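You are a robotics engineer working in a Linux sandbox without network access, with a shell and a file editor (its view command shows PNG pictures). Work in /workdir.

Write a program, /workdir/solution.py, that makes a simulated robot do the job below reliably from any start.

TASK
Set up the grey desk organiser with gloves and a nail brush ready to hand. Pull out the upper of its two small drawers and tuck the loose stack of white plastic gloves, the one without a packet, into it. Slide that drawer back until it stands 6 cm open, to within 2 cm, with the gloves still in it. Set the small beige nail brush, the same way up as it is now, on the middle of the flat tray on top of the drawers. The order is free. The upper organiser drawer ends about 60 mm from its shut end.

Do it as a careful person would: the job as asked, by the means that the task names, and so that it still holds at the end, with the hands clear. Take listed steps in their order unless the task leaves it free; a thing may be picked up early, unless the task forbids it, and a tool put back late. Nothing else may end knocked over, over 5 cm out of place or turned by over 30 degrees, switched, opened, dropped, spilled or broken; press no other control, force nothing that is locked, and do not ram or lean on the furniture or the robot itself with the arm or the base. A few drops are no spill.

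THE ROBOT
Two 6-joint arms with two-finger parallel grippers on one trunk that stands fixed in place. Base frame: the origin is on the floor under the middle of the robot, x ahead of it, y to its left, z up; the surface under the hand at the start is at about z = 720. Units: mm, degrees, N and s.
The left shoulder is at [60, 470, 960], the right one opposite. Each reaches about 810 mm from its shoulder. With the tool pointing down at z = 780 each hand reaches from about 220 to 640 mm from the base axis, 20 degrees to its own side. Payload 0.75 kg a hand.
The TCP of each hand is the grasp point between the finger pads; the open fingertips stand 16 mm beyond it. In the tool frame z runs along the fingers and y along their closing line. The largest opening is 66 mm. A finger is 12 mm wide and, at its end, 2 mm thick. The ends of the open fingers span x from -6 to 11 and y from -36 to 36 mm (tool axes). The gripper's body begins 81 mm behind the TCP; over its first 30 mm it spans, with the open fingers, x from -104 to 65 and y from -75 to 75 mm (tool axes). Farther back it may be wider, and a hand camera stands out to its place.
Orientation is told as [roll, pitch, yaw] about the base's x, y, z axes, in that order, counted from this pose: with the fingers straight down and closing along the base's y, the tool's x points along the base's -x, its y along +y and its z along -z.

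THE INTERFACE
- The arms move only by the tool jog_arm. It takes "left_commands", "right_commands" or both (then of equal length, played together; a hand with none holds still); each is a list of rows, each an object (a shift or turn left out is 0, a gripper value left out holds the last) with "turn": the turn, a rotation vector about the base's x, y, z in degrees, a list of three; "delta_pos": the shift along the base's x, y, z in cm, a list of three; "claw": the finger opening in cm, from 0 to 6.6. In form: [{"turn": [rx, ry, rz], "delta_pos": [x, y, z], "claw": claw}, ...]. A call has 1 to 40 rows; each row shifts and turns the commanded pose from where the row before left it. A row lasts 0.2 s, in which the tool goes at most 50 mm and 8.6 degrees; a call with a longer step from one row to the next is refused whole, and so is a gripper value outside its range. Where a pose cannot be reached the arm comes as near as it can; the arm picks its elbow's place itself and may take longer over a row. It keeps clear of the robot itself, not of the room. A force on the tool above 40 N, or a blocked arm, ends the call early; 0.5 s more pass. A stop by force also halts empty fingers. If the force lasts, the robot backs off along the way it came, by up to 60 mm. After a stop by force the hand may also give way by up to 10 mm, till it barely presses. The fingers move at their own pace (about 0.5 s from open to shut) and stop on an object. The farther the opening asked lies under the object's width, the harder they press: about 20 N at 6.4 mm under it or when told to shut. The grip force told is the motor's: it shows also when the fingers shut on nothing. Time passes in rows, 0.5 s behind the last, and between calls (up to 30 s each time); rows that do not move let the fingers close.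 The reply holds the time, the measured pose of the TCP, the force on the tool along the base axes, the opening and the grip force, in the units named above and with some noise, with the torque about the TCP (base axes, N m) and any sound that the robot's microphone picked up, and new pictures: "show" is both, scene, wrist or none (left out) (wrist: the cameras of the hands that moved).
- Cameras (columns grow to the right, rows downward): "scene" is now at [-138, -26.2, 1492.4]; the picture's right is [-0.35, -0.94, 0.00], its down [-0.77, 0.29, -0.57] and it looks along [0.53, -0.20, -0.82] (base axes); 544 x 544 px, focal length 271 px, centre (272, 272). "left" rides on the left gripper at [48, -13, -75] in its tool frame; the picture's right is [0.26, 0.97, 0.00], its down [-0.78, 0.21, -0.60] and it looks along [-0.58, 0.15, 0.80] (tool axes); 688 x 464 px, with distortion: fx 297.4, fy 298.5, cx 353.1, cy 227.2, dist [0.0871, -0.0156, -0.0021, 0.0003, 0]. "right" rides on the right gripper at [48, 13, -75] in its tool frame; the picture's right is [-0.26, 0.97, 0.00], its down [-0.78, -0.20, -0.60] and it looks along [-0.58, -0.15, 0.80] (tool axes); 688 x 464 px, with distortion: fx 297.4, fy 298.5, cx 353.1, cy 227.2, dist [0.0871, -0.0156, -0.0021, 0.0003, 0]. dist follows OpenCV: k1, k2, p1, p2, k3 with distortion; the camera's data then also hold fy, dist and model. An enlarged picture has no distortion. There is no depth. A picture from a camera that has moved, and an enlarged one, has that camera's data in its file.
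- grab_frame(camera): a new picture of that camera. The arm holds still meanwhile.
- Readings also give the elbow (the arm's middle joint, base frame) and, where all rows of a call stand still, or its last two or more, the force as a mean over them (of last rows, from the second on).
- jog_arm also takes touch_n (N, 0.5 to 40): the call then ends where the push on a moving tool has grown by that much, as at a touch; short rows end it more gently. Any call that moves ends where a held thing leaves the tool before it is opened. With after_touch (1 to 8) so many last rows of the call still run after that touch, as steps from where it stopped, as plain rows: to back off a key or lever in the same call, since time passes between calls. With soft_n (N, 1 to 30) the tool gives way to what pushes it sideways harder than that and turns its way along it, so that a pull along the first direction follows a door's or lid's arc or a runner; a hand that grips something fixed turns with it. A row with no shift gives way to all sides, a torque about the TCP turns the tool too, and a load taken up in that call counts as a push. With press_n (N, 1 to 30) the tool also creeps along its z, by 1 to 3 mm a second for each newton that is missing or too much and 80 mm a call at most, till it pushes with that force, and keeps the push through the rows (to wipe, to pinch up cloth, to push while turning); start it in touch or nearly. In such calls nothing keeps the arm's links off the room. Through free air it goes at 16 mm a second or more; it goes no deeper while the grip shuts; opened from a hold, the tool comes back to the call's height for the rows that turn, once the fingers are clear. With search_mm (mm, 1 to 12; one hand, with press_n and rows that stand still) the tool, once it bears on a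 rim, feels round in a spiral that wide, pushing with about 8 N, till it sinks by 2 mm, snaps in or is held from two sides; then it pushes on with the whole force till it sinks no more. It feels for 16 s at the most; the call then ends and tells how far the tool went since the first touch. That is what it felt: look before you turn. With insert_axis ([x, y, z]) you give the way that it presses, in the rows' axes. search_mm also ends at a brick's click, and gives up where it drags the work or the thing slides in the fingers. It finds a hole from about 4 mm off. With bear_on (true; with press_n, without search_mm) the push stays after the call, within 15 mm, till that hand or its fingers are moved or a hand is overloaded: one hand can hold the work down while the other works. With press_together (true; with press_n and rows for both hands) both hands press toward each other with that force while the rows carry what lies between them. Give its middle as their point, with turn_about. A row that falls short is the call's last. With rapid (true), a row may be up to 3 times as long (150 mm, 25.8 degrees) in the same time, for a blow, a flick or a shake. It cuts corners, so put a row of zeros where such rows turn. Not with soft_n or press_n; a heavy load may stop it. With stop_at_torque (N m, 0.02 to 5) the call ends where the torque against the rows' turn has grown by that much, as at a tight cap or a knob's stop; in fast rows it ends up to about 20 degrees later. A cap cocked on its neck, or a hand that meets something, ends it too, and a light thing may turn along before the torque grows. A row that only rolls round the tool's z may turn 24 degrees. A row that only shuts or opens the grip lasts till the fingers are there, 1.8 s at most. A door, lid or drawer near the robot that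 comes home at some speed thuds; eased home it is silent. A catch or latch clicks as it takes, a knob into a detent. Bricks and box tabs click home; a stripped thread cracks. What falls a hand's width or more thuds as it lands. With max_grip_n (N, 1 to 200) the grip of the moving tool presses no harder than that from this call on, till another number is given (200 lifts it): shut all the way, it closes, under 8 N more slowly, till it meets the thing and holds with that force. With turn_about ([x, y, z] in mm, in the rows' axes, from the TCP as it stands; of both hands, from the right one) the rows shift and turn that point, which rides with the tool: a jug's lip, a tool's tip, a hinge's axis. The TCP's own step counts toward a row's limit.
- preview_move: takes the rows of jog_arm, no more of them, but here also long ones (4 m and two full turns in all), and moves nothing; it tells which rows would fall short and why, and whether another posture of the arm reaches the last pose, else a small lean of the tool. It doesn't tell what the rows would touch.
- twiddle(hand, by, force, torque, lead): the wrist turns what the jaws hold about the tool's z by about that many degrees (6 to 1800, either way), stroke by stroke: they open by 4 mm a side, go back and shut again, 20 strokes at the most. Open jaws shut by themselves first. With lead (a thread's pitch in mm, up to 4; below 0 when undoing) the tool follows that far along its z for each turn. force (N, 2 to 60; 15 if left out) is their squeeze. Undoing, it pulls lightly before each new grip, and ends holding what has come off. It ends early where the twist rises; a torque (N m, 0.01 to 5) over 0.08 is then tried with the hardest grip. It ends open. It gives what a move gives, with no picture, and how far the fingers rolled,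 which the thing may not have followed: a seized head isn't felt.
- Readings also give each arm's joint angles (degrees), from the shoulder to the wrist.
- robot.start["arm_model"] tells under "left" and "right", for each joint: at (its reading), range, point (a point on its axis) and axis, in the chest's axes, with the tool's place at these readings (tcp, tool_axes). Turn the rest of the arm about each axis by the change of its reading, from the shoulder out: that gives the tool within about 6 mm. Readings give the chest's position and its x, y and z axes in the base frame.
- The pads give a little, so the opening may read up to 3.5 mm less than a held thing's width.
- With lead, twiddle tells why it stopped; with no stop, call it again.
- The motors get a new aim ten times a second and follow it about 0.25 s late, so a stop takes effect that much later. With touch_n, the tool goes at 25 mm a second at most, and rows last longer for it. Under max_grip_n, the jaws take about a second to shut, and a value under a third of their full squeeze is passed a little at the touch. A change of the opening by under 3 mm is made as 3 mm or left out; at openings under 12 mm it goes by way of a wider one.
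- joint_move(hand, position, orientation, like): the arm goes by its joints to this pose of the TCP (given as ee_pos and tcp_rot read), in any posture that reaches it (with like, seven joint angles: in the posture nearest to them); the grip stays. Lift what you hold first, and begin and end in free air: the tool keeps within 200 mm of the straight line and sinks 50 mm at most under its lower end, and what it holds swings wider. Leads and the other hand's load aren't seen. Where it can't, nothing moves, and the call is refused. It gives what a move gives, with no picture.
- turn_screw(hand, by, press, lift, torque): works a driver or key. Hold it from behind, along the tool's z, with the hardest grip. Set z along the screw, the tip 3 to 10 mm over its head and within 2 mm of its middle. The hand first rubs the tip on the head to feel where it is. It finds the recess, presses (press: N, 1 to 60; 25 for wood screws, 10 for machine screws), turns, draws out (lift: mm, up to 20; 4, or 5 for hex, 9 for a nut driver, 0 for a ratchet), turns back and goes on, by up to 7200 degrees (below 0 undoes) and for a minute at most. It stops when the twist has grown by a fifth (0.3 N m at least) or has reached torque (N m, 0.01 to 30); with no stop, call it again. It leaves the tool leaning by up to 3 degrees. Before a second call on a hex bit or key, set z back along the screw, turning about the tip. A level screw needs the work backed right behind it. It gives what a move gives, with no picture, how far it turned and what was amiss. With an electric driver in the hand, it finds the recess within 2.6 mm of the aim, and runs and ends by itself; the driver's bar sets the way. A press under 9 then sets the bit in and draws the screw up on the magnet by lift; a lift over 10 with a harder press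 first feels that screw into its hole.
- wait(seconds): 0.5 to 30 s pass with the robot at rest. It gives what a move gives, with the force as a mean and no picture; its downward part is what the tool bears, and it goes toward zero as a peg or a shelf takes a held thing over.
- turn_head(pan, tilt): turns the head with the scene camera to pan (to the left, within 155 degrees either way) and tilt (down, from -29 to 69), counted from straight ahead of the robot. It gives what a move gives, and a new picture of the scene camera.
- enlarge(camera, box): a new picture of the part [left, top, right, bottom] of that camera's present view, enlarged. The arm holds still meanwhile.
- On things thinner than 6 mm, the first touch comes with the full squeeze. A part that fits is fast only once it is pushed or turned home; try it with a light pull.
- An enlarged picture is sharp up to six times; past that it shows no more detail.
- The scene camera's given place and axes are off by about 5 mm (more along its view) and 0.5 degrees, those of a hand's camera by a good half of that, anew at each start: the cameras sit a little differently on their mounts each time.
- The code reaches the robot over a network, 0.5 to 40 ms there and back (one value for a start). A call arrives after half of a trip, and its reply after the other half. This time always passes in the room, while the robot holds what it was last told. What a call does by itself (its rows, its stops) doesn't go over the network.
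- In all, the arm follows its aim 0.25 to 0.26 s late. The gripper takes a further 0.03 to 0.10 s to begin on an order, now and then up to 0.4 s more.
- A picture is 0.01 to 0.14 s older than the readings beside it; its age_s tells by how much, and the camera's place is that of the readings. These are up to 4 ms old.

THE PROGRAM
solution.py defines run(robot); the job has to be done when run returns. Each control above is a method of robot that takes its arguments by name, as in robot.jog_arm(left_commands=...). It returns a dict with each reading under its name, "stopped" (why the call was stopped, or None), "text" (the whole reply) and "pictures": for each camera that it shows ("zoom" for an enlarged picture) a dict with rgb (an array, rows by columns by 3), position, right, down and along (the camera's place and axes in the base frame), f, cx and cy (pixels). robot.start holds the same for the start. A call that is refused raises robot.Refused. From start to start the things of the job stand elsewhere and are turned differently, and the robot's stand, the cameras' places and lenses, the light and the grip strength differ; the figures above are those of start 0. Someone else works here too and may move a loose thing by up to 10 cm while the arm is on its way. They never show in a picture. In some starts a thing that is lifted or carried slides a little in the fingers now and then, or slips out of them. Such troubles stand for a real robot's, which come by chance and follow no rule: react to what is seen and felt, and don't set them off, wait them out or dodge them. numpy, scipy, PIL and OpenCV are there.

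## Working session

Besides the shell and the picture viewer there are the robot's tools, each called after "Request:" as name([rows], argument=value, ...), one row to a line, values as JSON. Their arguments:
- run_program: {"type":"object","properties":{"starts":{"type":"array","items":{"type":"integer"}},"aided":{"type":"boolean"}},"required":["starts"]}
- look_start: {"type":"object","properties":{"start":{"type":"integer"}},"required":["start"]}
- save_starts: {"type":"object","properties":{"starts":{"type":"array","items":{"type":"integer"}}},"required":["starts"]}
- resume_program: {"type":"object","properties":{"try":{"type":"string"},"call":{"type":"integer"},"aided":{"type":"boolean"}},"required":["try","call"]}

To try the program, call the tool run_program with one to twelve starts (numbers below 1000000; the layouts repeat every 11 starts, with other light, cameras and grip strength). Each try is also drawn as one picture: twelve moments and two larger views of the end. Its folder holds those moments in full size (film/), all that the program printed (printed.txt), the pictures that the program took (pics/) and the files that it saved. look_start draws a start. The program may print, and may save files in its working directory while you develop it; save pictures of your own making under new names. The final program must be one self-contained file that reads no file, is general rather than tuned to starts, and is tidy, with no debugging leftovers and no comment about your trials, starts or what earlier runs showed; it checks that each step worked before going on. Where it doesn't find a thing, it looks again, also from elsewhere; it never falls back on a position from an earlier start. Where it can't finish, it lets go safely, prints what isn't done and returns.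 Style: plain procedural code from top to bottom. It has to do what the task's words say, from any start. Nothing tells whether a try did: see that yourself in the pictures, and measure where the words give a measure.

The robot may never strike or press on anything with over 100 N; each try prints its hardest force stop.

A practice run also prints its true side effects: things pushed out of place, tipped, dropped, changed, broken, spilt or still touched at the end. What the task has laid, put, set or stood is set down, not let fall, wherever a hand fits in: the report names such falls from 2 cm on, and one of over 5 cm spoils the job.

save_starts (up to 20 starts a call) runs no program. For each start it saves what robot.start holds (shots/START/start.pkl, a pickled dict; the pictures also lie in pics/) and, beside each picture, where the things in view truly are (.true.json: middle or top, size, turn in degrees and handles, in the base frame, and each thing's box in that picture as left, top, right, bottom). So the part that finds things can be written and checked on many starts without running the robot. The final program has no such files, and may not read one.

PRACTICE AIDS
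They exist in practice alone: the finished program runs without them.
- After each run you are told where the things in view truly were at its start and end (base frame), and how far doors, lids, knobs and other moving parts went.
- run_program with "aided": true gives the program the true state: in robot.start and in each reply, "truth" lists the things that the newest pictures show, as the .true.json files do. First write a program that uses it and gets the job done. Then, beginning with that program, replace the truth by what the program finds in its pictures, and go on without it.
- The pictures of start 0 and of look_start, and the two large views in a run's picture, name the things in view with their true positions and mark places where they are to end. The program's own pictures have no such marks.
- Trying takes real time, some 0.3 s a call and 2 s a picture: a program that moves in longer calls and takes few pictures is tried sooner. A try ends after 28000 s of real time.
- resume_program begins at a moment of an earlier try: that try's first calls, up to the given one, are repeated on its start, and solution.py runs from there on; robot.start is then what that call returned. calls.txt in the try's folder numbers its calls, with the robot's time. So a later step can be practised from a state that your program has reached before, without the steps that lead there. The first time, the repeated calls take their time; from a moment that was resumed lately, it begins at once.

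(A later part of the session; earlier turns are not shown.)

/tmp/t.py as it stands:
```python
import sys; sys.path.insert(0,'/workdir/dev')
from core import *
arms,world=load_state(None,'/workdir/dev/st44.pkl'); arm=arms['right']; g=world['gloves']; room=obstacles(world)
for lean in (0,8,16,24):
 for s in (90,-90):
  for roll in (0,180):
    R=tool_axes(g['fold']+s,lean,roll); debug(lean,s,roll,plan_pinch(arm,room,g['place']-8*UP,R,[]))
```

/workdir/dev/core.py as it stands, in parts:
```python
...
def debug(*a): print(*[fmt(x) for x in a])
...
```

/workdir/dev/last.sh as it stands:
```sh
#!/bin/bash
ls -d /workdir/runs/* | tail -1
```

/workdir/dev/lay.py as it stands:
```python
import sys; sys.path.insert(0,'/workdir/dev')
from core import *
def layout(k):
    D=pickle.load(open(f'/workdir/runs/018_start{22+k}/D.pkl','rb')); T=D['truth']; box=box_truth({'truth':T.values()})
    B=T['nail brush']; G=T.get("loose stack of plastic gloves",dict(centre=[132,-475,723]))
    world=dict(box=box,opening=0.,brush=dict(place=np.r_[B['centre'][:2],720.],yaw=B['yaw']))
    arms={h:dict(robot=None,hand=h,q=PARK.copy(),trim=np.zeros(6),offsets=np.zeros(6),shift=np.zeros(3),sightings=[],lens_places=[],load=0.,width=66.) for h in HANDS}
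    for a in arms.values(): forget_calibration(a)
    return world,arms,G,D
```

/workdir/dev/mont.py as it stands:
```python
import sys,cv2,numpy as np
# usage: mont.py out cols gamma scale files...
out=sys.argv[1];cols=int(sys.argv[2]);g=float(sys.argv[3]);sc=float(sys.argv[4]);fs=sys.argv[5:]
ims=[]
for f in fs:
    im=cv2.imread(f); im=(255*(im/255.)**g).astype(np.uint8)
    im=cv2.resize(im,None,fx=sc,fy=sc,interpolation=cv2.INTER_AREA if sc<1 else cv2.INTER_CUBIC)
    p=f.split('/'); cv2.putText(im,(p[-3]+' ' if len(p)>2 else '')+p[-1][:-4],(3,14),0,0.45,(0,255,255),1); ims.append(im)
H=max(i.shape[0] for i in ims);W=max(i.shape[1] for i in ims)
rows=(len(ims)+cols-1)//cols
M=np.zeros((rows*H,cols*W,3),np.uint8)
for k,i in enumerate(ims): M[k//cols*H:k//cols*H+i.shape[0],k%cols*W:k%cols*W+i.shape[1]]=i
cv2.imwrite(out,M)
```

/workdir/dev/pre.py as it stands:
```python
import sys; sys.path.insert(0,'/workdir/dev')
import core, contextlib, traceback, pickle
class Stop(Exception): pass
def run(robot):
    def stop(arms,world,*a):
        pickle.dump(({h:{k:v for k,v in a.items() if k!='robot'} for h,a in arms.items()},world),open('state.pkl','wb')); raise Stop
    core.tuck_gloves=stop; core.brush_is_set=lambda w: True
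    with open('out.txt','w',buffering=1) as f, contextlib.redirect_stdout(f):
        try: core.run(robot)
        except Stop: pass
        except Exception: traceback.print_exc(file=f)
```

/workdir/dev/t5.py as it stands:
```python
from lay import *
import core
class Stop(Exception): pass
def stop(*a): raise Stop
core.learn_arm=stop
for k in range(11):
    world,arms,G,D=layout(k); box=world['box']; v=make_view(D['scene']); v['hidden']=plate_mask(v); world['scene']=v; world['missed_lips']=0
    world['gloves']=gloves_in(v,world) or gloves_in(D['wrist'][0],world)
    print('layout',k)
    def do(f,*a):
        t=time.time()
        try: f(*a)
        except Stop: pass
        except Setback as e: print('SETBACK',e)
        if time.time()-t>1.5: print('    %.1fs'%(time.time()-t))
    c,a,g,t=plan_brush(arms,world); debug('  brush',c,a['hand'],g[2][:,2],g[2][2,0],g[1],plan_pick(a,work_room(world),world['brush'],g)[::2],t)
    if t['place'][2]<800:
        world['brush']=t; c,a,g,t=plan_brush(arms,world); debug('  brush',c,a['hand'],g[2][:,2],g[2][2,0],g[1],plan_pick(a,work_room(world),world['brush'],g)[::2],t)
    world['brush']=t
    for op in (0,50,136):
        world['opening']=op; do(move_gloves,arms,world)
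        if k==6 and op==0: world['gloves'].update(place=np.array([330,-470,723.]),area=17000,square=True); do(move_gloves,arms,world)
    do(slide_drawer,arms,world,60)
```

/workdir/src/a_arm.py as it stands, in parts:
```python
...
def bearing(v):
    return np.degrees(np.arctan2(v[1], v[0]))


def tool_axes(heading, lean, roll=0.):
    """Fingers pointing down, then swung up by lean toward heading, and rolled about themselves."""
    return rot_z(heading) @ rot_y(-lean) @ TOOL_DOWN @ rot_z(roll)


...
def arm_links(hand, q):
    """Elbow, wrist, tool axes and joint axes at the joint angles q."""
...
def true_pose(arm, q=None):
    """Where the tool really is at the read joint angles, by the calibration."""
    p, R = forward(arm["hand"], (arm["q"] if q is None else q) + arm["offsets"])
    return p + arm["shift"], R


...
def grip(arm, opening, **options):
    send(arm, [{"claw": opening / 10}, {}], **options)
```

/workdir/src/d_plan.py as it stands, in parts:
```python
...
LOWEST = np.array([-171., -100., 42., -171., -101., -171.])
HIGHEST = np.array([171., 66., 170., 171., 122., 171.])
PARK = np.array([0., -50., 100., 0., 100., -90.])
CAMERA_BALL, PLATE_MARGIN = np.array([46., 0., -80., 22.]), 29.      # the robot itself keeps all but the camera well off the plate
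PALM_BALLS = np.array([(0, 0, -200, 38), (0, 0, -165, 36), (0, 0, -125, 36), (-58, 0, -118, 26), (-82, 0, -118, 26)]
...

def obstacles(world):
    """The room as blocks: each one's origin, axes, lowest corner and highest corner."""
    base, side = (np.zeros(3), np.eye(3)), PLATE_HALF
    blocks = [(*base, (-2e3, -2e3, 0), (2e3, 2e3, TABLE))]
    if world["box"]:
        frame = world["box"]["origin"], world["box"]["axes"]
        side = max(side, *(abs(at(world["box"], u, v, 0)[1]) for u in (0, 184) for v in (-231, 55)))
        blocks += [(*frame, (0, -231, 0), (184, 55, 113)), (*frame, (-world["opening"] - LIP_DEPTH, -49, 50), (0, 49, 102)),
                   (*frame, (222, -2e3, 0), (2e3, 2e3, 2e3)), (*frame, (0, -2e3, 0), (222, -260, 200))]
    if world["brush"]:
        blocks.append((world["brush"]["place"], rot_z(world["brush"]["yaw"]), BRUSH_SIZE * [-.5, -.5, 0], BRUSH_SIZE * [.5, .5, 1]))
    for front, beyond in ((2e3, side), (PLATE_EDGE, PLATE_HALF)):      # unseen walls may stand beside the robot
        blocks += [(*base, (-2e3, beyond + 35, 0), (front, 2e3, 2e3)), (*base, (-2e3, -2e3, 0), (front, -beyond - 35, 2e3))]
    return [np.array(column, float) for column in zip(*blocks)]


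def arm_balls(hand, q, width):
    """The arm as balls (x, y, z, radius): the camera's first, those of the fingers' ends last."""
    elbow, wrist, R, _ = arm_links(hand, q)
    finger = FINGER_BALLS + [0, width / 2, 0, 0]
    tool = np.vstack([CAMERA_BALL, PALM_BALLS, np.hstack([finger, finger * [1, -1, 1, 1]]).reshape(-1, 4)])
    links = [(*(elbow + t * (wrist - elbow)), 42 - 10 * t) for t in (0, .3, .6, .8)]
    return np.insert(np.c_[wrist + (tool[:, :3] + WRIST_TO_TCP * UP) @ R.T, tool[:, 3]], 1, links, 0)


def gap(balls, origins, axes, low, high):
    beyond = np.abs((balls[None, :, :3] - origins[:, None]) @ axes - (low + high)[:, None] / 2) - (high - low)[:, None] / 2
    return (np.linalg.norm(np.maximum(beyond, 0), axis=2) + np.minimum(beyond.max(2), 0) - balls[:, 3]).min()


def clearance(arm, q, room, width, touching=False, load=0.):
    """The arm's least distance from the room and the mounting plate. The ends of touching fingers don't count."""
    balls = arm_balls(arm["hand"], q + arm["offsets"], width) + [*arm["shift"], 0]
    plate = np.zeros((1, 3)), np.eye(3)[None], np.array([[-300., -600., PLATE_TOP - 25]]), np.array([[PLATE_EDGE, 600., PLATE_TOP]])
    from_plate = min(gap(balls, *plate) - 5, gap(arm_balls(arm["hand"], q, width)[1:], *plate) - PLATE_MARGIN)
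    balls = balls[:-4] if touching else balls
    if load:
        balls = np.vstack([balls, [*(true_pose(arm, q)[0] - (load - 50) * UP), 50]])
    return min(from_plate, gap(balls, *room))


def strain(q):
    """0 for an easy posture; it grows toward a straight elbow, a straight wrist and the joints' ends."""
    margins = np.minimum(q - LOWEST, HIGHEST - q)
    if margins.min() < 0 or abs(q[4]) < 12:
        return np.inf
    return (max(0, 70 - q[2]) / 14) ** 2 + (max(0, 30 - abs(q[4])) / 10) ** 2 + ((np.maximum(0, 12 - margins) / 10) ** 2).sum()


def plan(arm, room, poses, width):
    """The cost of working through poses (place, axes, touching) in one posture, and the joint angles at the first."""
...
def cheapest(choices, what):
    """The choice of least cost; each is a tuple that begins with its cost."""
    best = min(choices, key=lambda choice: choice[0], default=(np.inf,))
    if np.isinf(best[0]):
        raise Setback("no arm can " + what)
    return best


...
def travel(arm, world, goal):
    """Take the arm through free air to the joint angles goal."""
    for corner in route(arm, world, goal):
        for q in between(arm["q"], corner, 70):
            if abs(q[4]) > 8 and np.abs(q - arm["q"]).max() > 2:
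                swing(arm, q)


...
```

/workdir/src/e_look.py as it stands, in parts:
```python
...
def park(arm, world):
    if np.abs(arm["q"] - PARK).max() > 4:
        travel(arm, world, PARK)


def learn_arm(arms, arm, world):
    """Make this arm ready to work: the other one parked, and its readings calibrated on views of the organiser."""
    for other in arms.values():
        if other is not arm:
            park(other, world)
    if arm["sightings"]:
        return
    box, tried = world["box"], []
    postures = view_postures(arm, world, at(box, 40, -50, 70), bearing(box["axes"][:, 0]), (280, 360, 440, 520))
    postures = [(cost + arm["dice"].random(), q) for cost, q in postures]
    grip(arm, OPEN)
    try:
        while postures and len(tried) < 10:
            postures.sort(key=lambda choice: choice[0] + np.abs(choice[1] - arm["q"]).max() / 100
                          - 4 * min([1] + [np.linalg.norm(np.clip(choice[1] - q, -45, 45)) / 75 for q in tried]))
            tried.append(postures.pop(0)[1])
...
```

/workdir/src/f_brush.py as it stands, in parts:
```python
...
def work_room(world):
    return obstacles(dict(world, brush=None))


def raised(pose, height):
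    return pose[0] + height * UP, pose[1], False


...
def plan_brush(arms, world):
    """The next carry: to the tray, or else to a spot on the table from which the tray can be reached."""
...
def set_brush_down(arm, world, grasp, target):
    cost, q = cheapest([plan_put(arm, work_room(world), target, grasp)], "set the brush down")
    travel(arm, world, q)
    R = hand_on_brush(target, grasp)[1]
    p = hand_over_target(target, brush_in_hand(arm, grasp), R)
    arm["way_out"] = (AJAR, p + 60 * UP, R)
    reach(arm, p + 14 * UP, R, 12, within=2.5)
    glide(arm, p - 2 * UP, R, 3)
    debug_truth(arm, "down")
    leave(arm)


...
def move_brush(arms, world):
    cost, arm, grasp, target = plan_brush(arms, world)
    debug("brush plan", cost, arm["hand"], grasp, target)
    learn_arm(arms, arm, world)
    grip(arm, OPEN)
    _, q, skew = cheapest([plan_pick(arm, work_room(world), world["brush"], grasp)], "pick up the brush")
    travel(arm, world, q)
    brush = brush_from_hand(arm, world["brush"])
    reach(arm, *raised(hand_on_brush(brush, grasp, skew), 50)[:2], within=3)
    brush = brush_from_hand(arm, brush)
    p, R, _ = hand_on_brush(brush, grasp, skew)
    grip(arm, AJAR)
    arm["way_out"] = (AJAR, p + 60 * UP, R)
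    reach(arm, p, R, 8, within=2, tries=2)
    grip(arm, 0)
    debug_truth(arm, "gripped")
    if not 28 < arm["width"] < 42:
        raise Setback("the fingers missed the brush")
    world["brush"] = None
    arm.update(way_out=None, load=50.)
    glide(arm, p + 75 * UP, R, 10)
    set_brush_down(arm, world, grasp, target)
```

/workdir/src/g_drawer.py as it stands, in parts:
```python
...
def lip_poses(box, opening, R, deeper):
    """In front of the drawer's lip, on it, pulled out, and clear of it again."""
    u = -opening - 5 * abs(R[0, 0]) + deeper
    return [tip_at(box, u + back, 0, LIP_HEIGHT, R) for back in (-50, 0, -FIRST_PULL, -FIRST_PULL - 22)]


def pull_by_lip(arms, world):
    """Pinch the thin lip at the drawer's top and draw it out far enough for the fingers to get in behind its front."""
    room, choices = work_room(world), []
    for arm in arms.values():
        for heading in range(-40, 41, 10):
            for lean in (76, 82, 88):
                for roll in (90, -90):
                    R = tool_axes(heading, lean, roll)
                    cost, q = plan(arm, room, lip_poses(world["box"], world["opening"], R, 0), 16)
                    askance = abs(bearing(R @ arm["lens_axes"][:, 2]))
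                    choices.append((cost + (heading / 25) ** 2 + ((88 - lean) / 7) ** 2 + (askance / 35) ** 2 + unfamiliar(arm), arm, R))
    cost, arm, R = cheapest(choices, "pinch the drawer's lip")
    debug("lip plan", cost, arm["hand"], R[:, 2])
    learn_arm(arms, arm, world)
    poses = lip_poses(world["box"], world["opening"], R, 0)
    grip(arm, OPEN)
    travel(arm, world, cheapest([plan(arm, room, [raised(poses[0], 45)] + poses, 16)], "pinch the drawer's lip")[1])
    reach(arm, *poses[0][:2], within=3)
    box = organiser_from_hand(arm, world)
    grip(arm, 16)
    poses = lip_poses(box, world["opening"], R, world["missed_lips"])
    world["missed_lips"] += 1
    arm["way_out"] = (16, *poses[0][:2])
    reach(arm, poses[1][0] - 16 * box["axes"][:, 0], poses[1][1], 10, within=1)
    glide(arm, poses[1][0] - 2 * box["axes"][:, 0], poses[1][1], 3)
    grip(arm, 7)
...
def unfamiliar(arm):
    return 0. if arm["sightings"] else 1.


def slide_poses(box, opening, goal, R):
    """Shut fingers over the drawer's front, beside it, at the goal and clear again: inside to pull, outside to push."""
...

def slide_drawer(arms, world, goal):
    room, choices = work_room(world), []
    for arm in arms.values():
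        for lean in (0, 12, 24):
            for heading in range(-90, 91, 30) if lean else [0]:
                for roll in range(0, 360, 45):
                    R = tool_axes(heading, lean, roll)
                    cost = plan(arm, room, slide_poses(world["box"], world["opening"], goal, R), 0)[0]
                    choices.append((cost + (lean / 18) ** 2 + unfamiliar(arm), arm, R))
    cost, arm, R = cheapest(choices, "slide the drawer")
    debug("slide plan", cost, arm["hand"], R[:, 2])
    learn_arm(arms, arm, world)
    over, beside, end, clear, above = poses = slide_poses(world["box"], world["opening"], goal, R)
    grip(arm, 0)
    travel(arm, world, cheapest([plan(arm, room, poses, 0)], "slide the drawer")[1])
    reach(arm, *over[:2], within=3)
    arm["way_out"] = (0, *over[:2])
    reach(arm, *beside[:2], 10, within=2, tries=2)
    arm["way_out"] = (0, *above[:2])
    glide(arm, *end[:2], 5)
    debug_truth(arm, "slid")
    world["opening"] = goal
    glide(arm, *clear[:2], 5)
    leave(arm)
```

```bash
cd /workdir; python - <<'E'
s=open('src/d_plan.py').read()
a=s.index('CAMERA_BALL, PLATE_MARGIN'); b=s.index('def obstacles')
s=s[:a]+'''
# The hand as balls: the place in the tool frame, the radius, and the berth that the robot gives its own body with it.
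PALM_BALLS = np.array([(0, 0, -200, 38, 0), (0, 0, -165, 36, 3), (0, 0, -125, 36, 3), (46, 0, -80, 22, 6), (-58, 0, -118, 26, 17), (-82, 0, -118, 26, 17)]
                      + [(x, y, -93, 16, 14) for x in (-14, 14) for y in (-61, -30, 0, 30, 61)], float)
FINGER_BALLS = np.array([(6, 10, -60, 20, 20), (4, 8, -35, 14, 22), (3, 5, -10, 10, 16), (4.6, 1, 10, 5, 15)], float)
BODY = [np.zeros((3, 3)), np.array([np.eye(3)] * 3),      # the mounting plate and the arms' feet, as blocks
        np.array([(-300., -600, PLATE_TOP - 25), (-100, 403, 800), (-100, -537, 800)]),
        np.array([(PLATE_EDGE, 600., PLATE_TOP + 18), (127, 537, 960), (127, -403, 960)])]


'''+s[b:]
a=s.index('def arm_balls'); b=s.index('def gap(')
s=s[:a]+'''def arm_balls(hand, q, width):
    """The arm as balls, those of the fingers' ends last."""
    elbow, wrist, R, _ = arm_links(hand, q)
    finger = FINGER_BALLS + [0, width / 2, 0, 0, 0]
    tool = np.vstack([PALM_BALLS, np.hstack([finger, finger * [1, -1, 1, 1, 1]]).reshape(-1, 5)])
    links = [(*(elbow + t * (wrist - elbow)), 42 - 10 * t, 14) for t in (0, .3, .6, .8)]
    return np.vstack([links, np.c_[wrist + (tool[:, :3] + WRIST_TO_TCP * UP) @ R.T, tool[:, 3:]]])


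'''+s[b:]
a=s.index('def clearance'); b=s.index('def strain')
s=s[:a]+'''def clearance(arm, q, room, width, touching=False, load=0.):
    """The arm's least distance from the room and the robot's body. The ends of touching fingers don't count."""
    balls, as_read = arm_balls(arm["hand"], q + arm["offsets"], width), arm_balls(arm["hand"], q, width)
    balls[:, :3] += arm["shift"]
    as_read[:, 3] += as_read[:, 4]
    from_body = min(gap(balls, *BODY), gap(as_read, *BODY))
    balls = balls[:-4] if touching else balls
    if load:
        balls = np.vstack([balls, [*(true_pose(arm, q)[0] - (load - 50) * UP), 50, 0]])
    return min(from_body, gap(balls, *room))


'''+s[b:]
s=s.replace("HIGHEST = np.array([171., 66., 170., 171., 122., 171.])","HIGHEST = np.array([171., 66., 154., 171., 122., 171.])")
open('src/d_plan.py','w').write(s)
E
python /tmp/t.py | grep -v inf; cd dev; python t5.py | grep -v "^    "
```

```text
16 90 0 (5.18 [65.1,-11.4,148.8,158.2,-41.,-96.8])
layout 0
  brush 4.29 left [0.,0.,-1.] 0.00 [0.,0.,25.] (0.01 0) {place:[300.,20.,720.] yaw:120 cost:4.28}
  brush 0.28 right [0.41,0.,-0.91] 0.41 [0.,0.,25.] (0.00 0) {place:[550.,-163.,826.] yaw:0.00 cost:0.00}
lip plan 4.56 right [0.77,0.64,-0.03]
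slide plan 1.56 right [0.,0.,-1.]
tuck plan 5.27 right 12 0 [0.21,-0.,-0.98]
slide plan 1.56 right [0.,0.,-1.]
layout 1
  brush 2.34 left [0.59,0.,-0.81] 0.59 [-22.,0.,25.] (0.00 0) {place:[647.,138.,826.] yaw:-12.00 cost:0.23}
drag plan 1.90 right [334.2,-144.8,723.] [0.,0.,-1.] [-30.3,164.8,-0.]
drag plan 1.90 right [334.2,-144.8,723.] [0.,0.,-1.] [-30.3,164.8,-0.]
drag plan 1.90 right [334.2,-144.8,723.] [0.,0.,-1.] [-30.3,164.8,-0.]
slide plan 1.74 left [0.,0.,-1.]
layout 2
  brush 4.97 right [0.74,0.,-0.67] -0.74 [0.,0.,25.] (2.86 15) {place:[600.,-122.,826.] yaw:0.00 cost:0.00}
lip plan 1.91 right [0.94,0.34,-0.03]
slide plan 2.13 right [0.18,0.1,-0.98]
tuck plan 1.17 right 0 0 [0.,0.,-1.]
slide plan 1.56 right [0.,0.,-1.]
layout 3
  brush 4.37 left [-0.59,0.,-0.81] 0.59 [22.,-0.,25.] (0.00 0) {place:[550.,-15.,826.] yaw:156.00 cost:0.92}
lip plan 4.43 left [0.77,-0.64,-0.03]
slide plan 2.90 right [0.1,0.18,-0.98]
tuck plan 1.75 right 12 180 [-0.21,-0.01,-0.98]
slide plan 2.13 right [0.1,0.18,-0.98]
layout 4
  brush 2.21 right [0.21,0.,-0.98] -0.21 [0.,0.,25.] (1.99 0) {place:[550.,-211.,826.] yaw:0.00 cost:0.00}
lip plan 4.57 right [0.77,-0.64,-0.03]
slide plan 1.56 right [0.,0.,-1.]
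tuck plan 1.90 right 12 180 [-0.21,0.,-0.98]
slide plan 1.56 right [0.,0.,-1.]
layout 5
  brush 4.96 right [-0.59,0.,-0.81] 0.59 [22.,-0.,25.] (3.32 -15) {place:[600.,-189.,826.] yaw:180.00 cost:0.00}
lip plan 1.90 right [0.94,-0.34,-0.03]
slide plan 1.56 right [0.,0.,-1.]
tuck plan 1.30 right 12 180 [-0.21,0.,-0.98]
slide plan 1.56 right [0.,0.,-1.]
layout 6
  brush 0.07 right [0.21,0.,-0.98] -0.21 [0.,0.,25.] (0.00 0) {place:[582.,-528.,826.] yaw:-45.00 cost:0.00}
drag plan 3.43 right [207.,-472.1,723.] [-0.5,0.,-0.87] [140.7,96.2,-0.]
lip plan 1.75 right [0.98,-0.17,-0.03]
slide plan 1.56 right [0.,0.,-1.]
tuck plan 4.15 right 12 0 [-0.13,0.16,-0.98]
slide plan 1.56 right [0.,0.,-1.]
layout 7
  brush 6.81 left [0.74,0.,-0.67] 0.74 [-22.,0.,25.] (4.42 -15) {place:[656.,138.,826.] yaw:0.00 cost:0.00}
drag plan 1.95 right [343.7,-146.,723.] [-0.13,0.22,-0.97] [-36.2,166.,-0.]
drag plan 1.95 right [343.7,-146.,723.] [-0.13,0.22,-0.97] [-36.2,166.,-0.]
drag plan 1.95 right [343.7,-146.,723.] [-0.13,0.22,-0.97] [-36.2,166.,-0.]
slide plan 1.96 left [0.,0.,-1.]
layout 8
  brush 0.52 right [-0.41,0.,-0.91] 0.41 [0.,0.,25.] (0.13 0) {place:[550.,-139.,826.] yaw:180.00 cost:0.00}
lip plan 4.43 right [0.77,0.64,-0.03]
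slide plan 1.56 right [0.,0.,-1.]
tuck plan 1.41 right 12 0 [-0.21,0.,-0.98]
slide plan 1.56 right [0.,0.,-1.]
layout 9
  brush 1.70 left [0.59,0.,-0.81] 0.59 [0.,0.,25.] (0.00 0) {place:[550.,44.,826.] yaw:-12.00 cost:0.23}
lip plan 4.43 left [0.77,-0.64,-0.03]
slide plan 2.20 left [0.18,-0.1,-0.98]
tuck plan 3.40 right 12 180 [-0.21,0.,-0.98]
slide plan 1.75 left [0.,0.,-1.]
layout 10
  brush 2.89 right [0.59,0.,-0.81] 0.59 [-22.,0.,25.] (0.07 0) {place:[550.,-17.,826.] yaw:24.00 cost:0.92}
lip plan 4.43 left [0.77,-0.64,-0.03]
slide plan 2.83 right [0.1,0.18,-0.98]
tuck plan 1.81 right 12 180 [-0.21,-0.,-0.98]
slide plan 2.13 right [0.1,0.18,-0.98]
```

```bash
cd /workdir; python - <<'E'
s=open('src/e_look.py').read()
s=s.replace('''def learn_arm(arms, arm, world):
    """Make this arm ready to work: the other one parked, and its readings calibrated on views of the organiser."""
    for other in arms.values():
        if other is not arm:
            park(other, world)
    if arm["sightings"]:
        return
''','''def prepared(arms, world, choose):
    """The plan (cost, arm, ...) that choose() makes once its arm is calibrated."""
    while True:
        choice = choose()
        known = bool(choice[1]["sightings"])
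        learn_arm(arms, choice[1], world)
        if known:
            return choice


def learn_arm(arms, arm, world):
    """Make this arm ready to work: the other one parked, and its readings calibrated on views of the organiser."""
    for other in arms.values():
        if other is not arm:
            park(other, world)
    if arm["sightings"]:
        return
''')
open('src/e_look.py','w').write(s)

s=open('src/f_brush.py').read()
s=s.replace('''    cost, arm, grasp, target = plan_brush(arms, world)
    debug("brush plan", cost, arm["hand"], grasp, target)
    learn_arm(arms, arm, world)
''','''    cost, arm, grasp, target = prepared(arms, world, lambda: plan_brush(arms, world))
    debug("brush plan", cost, arm["hand"], grasp[1], grasp[2][:, 2], target)
''')
open('src/f_brush.py','w').write(s)

s=open('src/g_drawer.py').read()
a=s.index('def pull_by_lip'); b=s.index('    poses = lip_poses(world["box"], world["opening"], R, 0)\n    grip')
s=s[:a]+'''def plan_lip(arms, world):
    room, choices = work_room(world), []
    for arm in arms.values():
        for heading in range(-40, 41, 10):
            for lean in (76, 82, 88):
                for roll in (90, -90):
                    R = tool_axes(heading, lean, roll)
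                    poses = lip_poses(world["box"], world["opening"], R, 0)
                    cost, q = plan(arm, room, [raised(poses[0], 45)] + poses, 16)
                    askance = abs(bearing(R @ arm["lens_axes"][:, 2]))
                    choices.append((cost + (heading / 25) ** 2 + ((88 - lean) / 7) ** 2 + (askance / 35) ** 2 + unfamiliar(arm), arm, q, R))
    return cheapest(choices, "pinch the drawer's lip")


def pull_by_lip(arms, world):
    """Pinch the thin lip at the drawer's top and draw it out far enough for the fingers to get in behind its front."""
    cost, arm, q, R = prepared(arms, world, lambda: plan_lip(arms, world))
    debug("lip plan", cost, arm["hand"], R[:, 2])
'''+s[b:]
s=s.replace('''    travel(arm, world, cheapest([plan(arm, room, [raised(poses[0], 45)] + poses, 16)], "pinch the drawer's lip")[1])
''','''    travel(arm, world, q)
''')
s=s.replace('''def slide_drawer(arms, world, goal):
    room, choices''','''def plan_slide(arms, world, goal):
    room, choices''')
s=s.replace('''                    cost = plan(arm, room, slide_poses(world["box"], world["opening"], goal, R), 0)[0]
                    choices.append((cost + (lean / 18) ** 2 + unfamiliar(arm), arm, R))
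    cost, arm, R = cheapest(choices, "slide the drawer")
    debug("slide plan", cost, arm["hand"], R[:, 2])
    learn_arm(arms, arm, world)
    over, beside, end, clear, above = poses = slide_poses(world["box"], world["opening"], goal, R)
    grip(arm, 0)
    travel(arm, world, cheapest([plan(arm, room, poses, 0)], "slide the drawer")[1])
''','''                    cost, q = plan(arm, room, slide_poses(world["box"], world["opening"], goal, R), 0)
                    choices.append((cost + (lean / 18) ** 2 + unfamiliar(arm), arm, q, R))
    return cheapest(choices, "slide the drawer")


def slide_drawer(arms, world, goal):
    cost, arm, q, R = prepared(arms, world, lambda: plan_slide(arms, world, goal))
    debug("slide plan", cost, arm["hand"], R[:, 2])
    over, beside, end, clear, above = slide_poses(world["box"], world["opening"], goal, R)
    grip(arm, 0)
    travel(arm, world, q)
''')
open('src/g_drawer.py','w').write(s)
E
cp dev/pre.py solution.py
```

```text
(no output)
```

Request:
run_program(starts=[46], aided=true)

```text
start 46: the program ran to its end; ended at 103 s after 74 calls; force stops 0; side effects: none; picture: runs/029_start46/film.png
truly, at the start (base frame, mm): upper organiser drawer middle [595.0, -122.0, 789.0], slid to 0.0 (shut 0.0, open 145.0); loose stack of plastic gloves middle [329.0, -293.0, 723.0], its own corners [[272.0, -226.0, 722.0], [270.0, -359.0, 723.0], [409.0, -349.0, 723.0], [389.0, -218.0, 722.0]], 100% lying open; nail brush middle [327.0, -42.0, 737.0], turned 59.0 degrees; top tray of the organiser top [600.0, -122.0, 826.0], turned -90.0 degrees; desk organiser middle [600.0, -210.0, 776.0], turned -90.0 degrees; lower organiser drawer middle [595.0, -122.0, 739.0], slid to 0.0 (shut 0.0, open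 145.0)
truly, at the end (base frame, mm): upper organiser drawer middle [456.0, -122.0, 789.0], slid to 140.7 (shut 0.0, open 145.0); loose stack of plastic gloves middle [329.0, -293.0, 723.0], its own corners [[272.0, -226.0, 722.0], [270.0, -359.0, 723.0], [409.0, -349.0, 723.0], [389.0, -218.0, 722.0]], 100% lying open; upper drawer top [457.0, -122.0, 778.0], turned -90.0 degrees; nail brush middle [327.0, -42.0, 737.0], turned 59.0 degrees; top tray of the organiser top [602.0, -123.0, 826.0], turned -90.0 degrees
truly, parts that move: upper organiser drawer slides from 0 (shut) to 145 (open) mm: 0 at the start, 0 to 140.7 on the way, 140.7 at the end; lower organiser drawer slides from 0 (shut) to 145 (open) mm: 0 at the start, 0 to 0 on the way, 0 at the end
```

```bash
cd /workdir; d=$(dev/last.sh); echo $d; grep -v "^fit [1-4] " $d/out.txt | cut -c1-130; tail -1 $d/calls.txt; cp $d/state.pkl dev/st46.pkl
```

```text
/workdir/runs/029_start46
WORLD [507.2,-131.8,720.] 0.10 op 0.00 brush ([-182.2,81.2,0.] 58.55 0.97) gloves ([335.4,-302.3,723.] 19206.63 4.44) False
    t 15.8 upper(0.00) nail ([327,-42,737] 59.00 0) loose([329,-293,723] 726.00 [272,-226,722,270,-359,723,409,-349,723,389,-218,7
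calibrated right [0.26] [0.,0.1,0.1,-2.6,1.7,-0.6] [5.6,-0.5,-0.1] [2.4,0.1,-2.]
calibrated right [0.6,0.8] [0.6,0.1,0.,-2.7,1.3,-0.] [5.4,-4.2,0.3] [2.3,-0.,-2.3]
calibrated right [0.76,0.85,0.78] [1.,0.2,0.1,-2.7,1.2,0.5] [7.3,-8.,1.6] [2.3,0.1,-2.2]
calibrated right [0.91,0.81,0.85,0.27] [1.,0.2,0.,-2.7,1.3,0.4] [6.9,-7.6,1.4] [2.5,-0.,-2.2]
fit 5 0.68 [-1.6,-2.7,1.8] [0.36,0.21,-0.14]
calibrated right [1.,1.2,0.7,0.6,1.1] [1.2,0.2,-0.,-2.7,1.4,0.6] [7.4,-9.6,1.] [2.7,0.,-2.1]
lip plan 0.91 right [0.94,0.34,-0.03]
fit 6 0.79 [0.8,1.7,1.4] [-0.07,-0.02,-0.22]
lip tip [504.9,-131.6,819.3] w 1.80 F [-6.2,-5.7,6.6] q [47.,49.,113.,-148.,71.,-99.]
    T desk ([602,-210,776] -90.00) upper(-0.00) nail ([327,-42,737] 59.00 0) loose([329,-293,723] 726.00 [272,-226,722,270,-359,72
pulled tip [454.8,-133.3,819.5] w 1.80 F [6.8,6.6,-14.2] q [54.,48.,120.,-142.,77.,-97.]
    T desk ([602,-211,776] -90.00) upper(50.10) nail ([327,-42,737] 59.00 0) loose([329,-293,723] 726.00 [272,-226,722,270,-359,72
WORLD [508.5,-131.9,720.] -0.13 op 50.00 brush ([-184.2,80.7,0.] 59.43 0.96) gloves ([335.4,-302.3,723.] 19206.63 4.44) False
    t 76.3 upper(49.90) nail ([327,-42,737] 59.00 0) loose([329,-293,723] 726.00 [272,-226,722,270,-359,723,409,-349,723,389,-218,
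slide plan 0.98 right [0.,0.,-1.]
slid tip [383.2,-132.,807.6] w 0.00 F [14.2,14.,-6.] q [47.,32.,90.,3.,56.,-132.]
    T desk ([602,-211,776] -90.00) upper(140.60) nail ([327,-42,737] 59.00 0) loose([329,-293,723] 726.00 [272,-226,722,270,-359,7
WORLD [508.2,-132.2,720.] 0.05 op 141.00 brush ([-183.7,81.5,0.] 59.57 0.96) gloves ([335.4,-302.3,723.] 19212.79 4.36) False
    t 102.7 upper(140.70) nail ([327,-42,737] 59.00 0) loose([329,-293,723] 726.00 [272,-226,722,270,-359,723,409,-349,723,389,-21
74 102.7 s wait
```

```bash
cd /workdir; sed -i "s/'st44'/'st46'/" dev/exp.py; cp dev/exp.py solution.py; echo '[{},{"along":20,"steps":5},{"along":42,"steps":5}]' > /tmp/q.json
```

```text
(no output)
```

Request:
resume_program(try="029_start46", call=74, aided=true)

```text
start 46: the program ran to its end; ended at 142 s after 33 calls; force stops 0; side effects: none; picture: runs/030_start46/film.png
truly, at the start (base frame, mm): upper organiser drawer middle [595.0, -122.0, 789.0], slid to 0.0 (shut 0.0, open 145.0); loose stack of plastic gloves middle [329.0, -293.0, 723.0], its own corners [[272.0, -226.0, 722.0], [270.0, -359.0, 723.0], [409.0, -349.0, 723.0], [389.0, -218.0, 722.0]], 100% lying open; nail brush middle [327.0, -42.0, 737.0], turned 59.0 degrees; top tray of the organiser top [600.0, -122.0, 826.0], turned -90.0 degrees; desk organiser middle [600.0, -210.0, 776.0], turned -90.0 degrees; lower organiser drawer middle [595.0, -122.0, 739.0], slid to 0.0 (shut 0.0, open 145.0)
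truly, at the end (base frame, mm): upper organiser drawer middle [456.0, -122.0, 789.0], slid to 140.7 (shut 0.0, open 145.0); loose stack of plastic gloves middle [443.0, -129.0, 791.0], its own corners [[482.0, -134.0, 782.0], [501.0, -78.0, 792.0], [373.0, -94.0, 795.0], [379.0, -166.0, 797.0]], 81% lying open; upper drawer top [457.0, -122.0, 778.0], turned -90.0 degrees; nail brush middle [327.0, -42.0, 737.0], turned 59.0 degrees; top tray of the organiser top [602.0, -123.0, 826.0], turned -90.0 degrees
truly, parts that move: upper organiser drawer slides from 0 (shut) to 145 (open) mm: 0 at the start, 0 to 140.7 on the way, 140.7 at the end; lower organiser drawer slides from 0 (shut) to 145 (open) mm: 0 at the start, 0 to 0 on the way, 0 at the end
```

```bash
cd /workdir; D=$(ls -d runs/* | tail -1); for d in $D; do cut -c1-200 $d/out.txt; done; rm /tmp/m.png; python dev/mont.py /tmp/m.png 3 0.9 0.7 $(for d in $D; do ls $d/a?.png; done)
```

```text
{}
[-1.,-0.04,0.] (0.16 [37.4,1.,128.3,2.7,49.1,35.8])
gloves from hand ([337.1,-301.8,723.] 19385.42 4.14 0.92) [335.4,-302.3,723.]
[337.7,-300.9,728.5] [-8.4,-5.3,7.3]
0 [338.1,-300.6,726.5] [-8.7,-5.1,8.1]
1 [338.7,-300.2,726.1] [-6.6,-3.3,10.7]
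2 [339.5,-299.6,725.6] [-9.1,-4.9,15.7]
3 [341.1,-298.5,725.5] [-7.5,-4.3,21.2]
4 [342.,-297.7,725.3] [-7.1,-5.6,24.7]
5 [342.6,-297.4,725.4] [-11.,-6.3,28.6]
[346.4,-296.2,725.1] [-4.5,-4.2,22.1]
pinched w 6.10 c [-8.,18.,3.] top 758.00 corners [-69,69,-3,-54,-19,33,69,-23,2,42,85,-3] 0.93 drawer 140.70
lifted w 5.40 c [-6.,10.,-22.] top 862.00 corners [-55,21,-76,-53,-38,-31,67,6,-40,55,29,-69] 0.45 drawer 140.70
over w 4.70 c [5.,10.,-23.] top 939.00 corners [54,-6,-76,49,56,-40,-70,10,-40,-50,-14,-69] 0.46 drawer 140.70
end w 29.50 c [233.,363.,-414.] top 820.00 corners [272,358,-423,291,414,-413,163,398,-410,169,326,-408] 0.81 drawer 140.70
```

View /tmp/m.png

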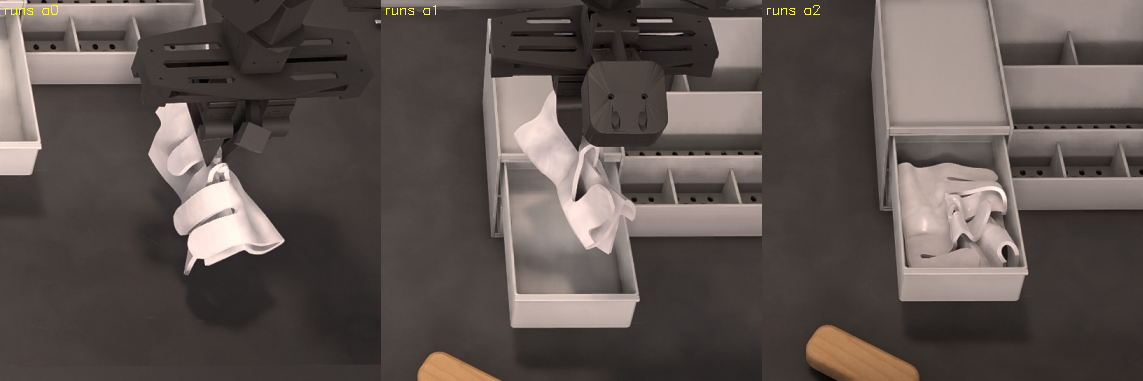

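```bash
echo '[{"along":20,"steps":4},{"along":42,"steps":4}]' > /tmp/q.json
```

```text
(no output)
```

Request:
resume_program(try="029_start46", call=74, aided=true)

```text
start 46: the program ran to its end; ended at 139 s after 31 calls; force stops 0; side effects: none; picture: runs/031_start46/film.png
truly, at the start (base frame, mm): upper organiser drawer middle [595.0, -122.0, 789.0], slid to 0.0 (shut 0.0, open 145.0); loose stack of plastic gloves middle [329.0, -293.0, 723.0], its own corners [[272.0, -226.0, 722.0], [270.0, -359.0, 723.0], [409.0, -349.0, 723.0], [389.0, -218.0, 722.0]], 100% lying open; nail brush middle [327.0, -42.0, 737.0], turned 59.0 degrees; top tray of the organiser top [600.0, -122.0, 826.0], turned -90.0 degrees; desk organiser middle [600.0, -210.0, 776.0], turned -90.0 degrees; lower organiser drawer middle [595.0, -122.0, 739.0], slid to 0.0 (shut 0.0, open 145.0)
truly, at the end (base frame, mm): upper organiser drawer middle [455.0, -122.0, 789.0], slid to 142.0 (shut 0.0, open 145.0); loose stack of plastic gloves middle [442.0, -120.0, 792.0], its own corners [[482.0, -97.0, 781.0], [508.0, -87.0, 782.0], [372.0, -84.0, 782.0], [376.0, -131.0, 782.0]], 72% lying open; upper drawer top [456.0, -122.0, 778.0], turned -90.0 degrees; nail brush middle [327.0, -42.0, 737.0], turned 59.0 degrees; top tray of the organiser top [602.0, -123.0, 826.0], turned -90.0 degrees
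truly, parts that move: upper organiser drawer slides from 0 (shut) to 145 (open) mm: 0 at the start, 0 to 142 on the way, 142 at the end; lower organiser drawer slides from 0 (shut) to 145 (open) mm: 0 at the start, 0 to 0 on the way, 0 at the end
```

Request:
resume_program(try="029_start46", call=74, aided=true)

```text
start 46: the program ran to its end; ended at 138 s after 31 calls; force stops 0; side effects: none; picture: runs/032_start46/film.png
truly, at the start (base frame, mm): upper organiser drawer middle [595.0, -122.0, 789.0], slid to 0.0 (shut 0.0, open 145.0); loose stack of plastic gloves middle [329.0, -293.0, 723.0], its own corners [[272.0, -226.0, 722.0], [270.0, -359.0, 723.0], [409.0, -349.0, 723.0], [389.0, -218.0, 722.0]], 100% lying open; nail brush middle [327.0, -42.0, 737.0], turned 59.0 degrees; top tray of the organiser top [600.0, -122.0, 826.0], turned -90.0 degrees; desk organiser middle [600.0, -210.0, 776.0], turned -90.0 degrees; lower organiser drawer middle [595.0, -122.0, 739.0], slid to 0.0 (shut 0.0, open 145.0)
truly, at the end (base frame, mm): upper organiser drawer middle [456.0, -122.0, 789.0], slid to 140.7 (shut 0.0, open 145.0); loose stack of plastic gloves middle [446.0, -123.0, 793.0], its own corners [[489.0, -167.0, 782.0], [466.0, -74.0, 827.0], [373.0, -127.0, 787.0], [375.0, -142.0, 782.0]], 74% lying open; upper drawer top [457.0, -122.0, 778.0], turned -90.0 degrees; nail brush middle [327.0, -42.0, 737.0], turned 59.0 degrees; top tray of the organiser top [602.0, -123.0, 826.0], turned -90.0 degrees
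truly, parts that move: upper organiser drawer slides from 0 (shut) to 145 (open) mm: 0 at the start, 0 to 140.7 on the way, 140.7 at the end; lower organiser drawer slides from 0 (shut) to 145 (open) mm: 0 at the start, 0 to 0 on the way, 0 at the end
```

```bash
cd /workdir; D=$(ls -d runs/* | tail -2); for d in $D; do grep -v "^[0-2] \|^gloves" $d/out.txt | cut -c1-200; done; rm /tmp/m.png; python dev/mont.py /tmp/m.png 3 0.9 0.7 $(for d in $D; do ls $d/a?.png; done)
```

```text
{'along': 20, 'steps': 4}
[-1.,-0.04,0.] (0.16 [37.4,1.,128.3,2.7,49.1,35.8])
[340.,-319.7,728.2] [-5.5,-2.8,7.5]
3 [342.,-318.,725.4] [-7.3,-4.,21.2]
[344.,-315.9,725.3] [-9.8,-3.8,19.8]
pinched w 8.30 c [-8.,25.,2.] top 746.00 corners [-63,77,-3,-64,-24,0,65,-16,-3,47,86,-3] 0.91 drawer 140.70
lifted w 8.30 c [-7.,13.,-17.] top 860.00 corners [-59,20,-72,-65,-22,-17,63,-2,-31,53,32,-72] 0.42 drawer 140.70
over w 6.80 c [6.,7.,-17.] top 935.00 corners [53,-1,-77,63,38,-14,-63,11,-35,-49,-13,-70] 0.38 drawer 140.70
end w 29.90 c [232.,372.,-413.] top 817.00 corners [272,395,-424,298,405,-423,162,408,-423,166,361,-423] 0.72 drawer 142.00
{'along': 42, 'steps': 4}
[-1.,-0.04,0.] (0.16 [37.4,1.,128.3,2.7,49.1,35.8])
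[339.5,-342.8,728.5] [-8.4,-3.5,7.4]
3 [343.6,-340.7,725.] [-7.8,-4.3,20.1]
[346.4,-338.7,725.1] [-4.8,-2.5,17.8]
pinched w 7.90 c [-9.,34.,3.] top 749.00 corners [-64,95,-3,-57,-28,9,62,-11,0,52,99,-3] 0.99 drawer 140.70
lifted w 7.90 c [-7.,13.,-26.] top 861.00 corners [-58,18,-97,-64,-18,2,62,-8,-7,53,20,-97] 0.33 drawer 140.70
over w 6.10 c [7.,9.,-26.] top 937.00 corners [59,-1,-95,30,60,-2,-64,-5,-7,-50,14,-97] 0.38 drawer 140.70
end w 29.90 c [236.,369.,-412.] top 828.00 corners [279,325,-423,256,418,-378,163,365,-418,165,350,-423] 0.74 drawer 140.70
```

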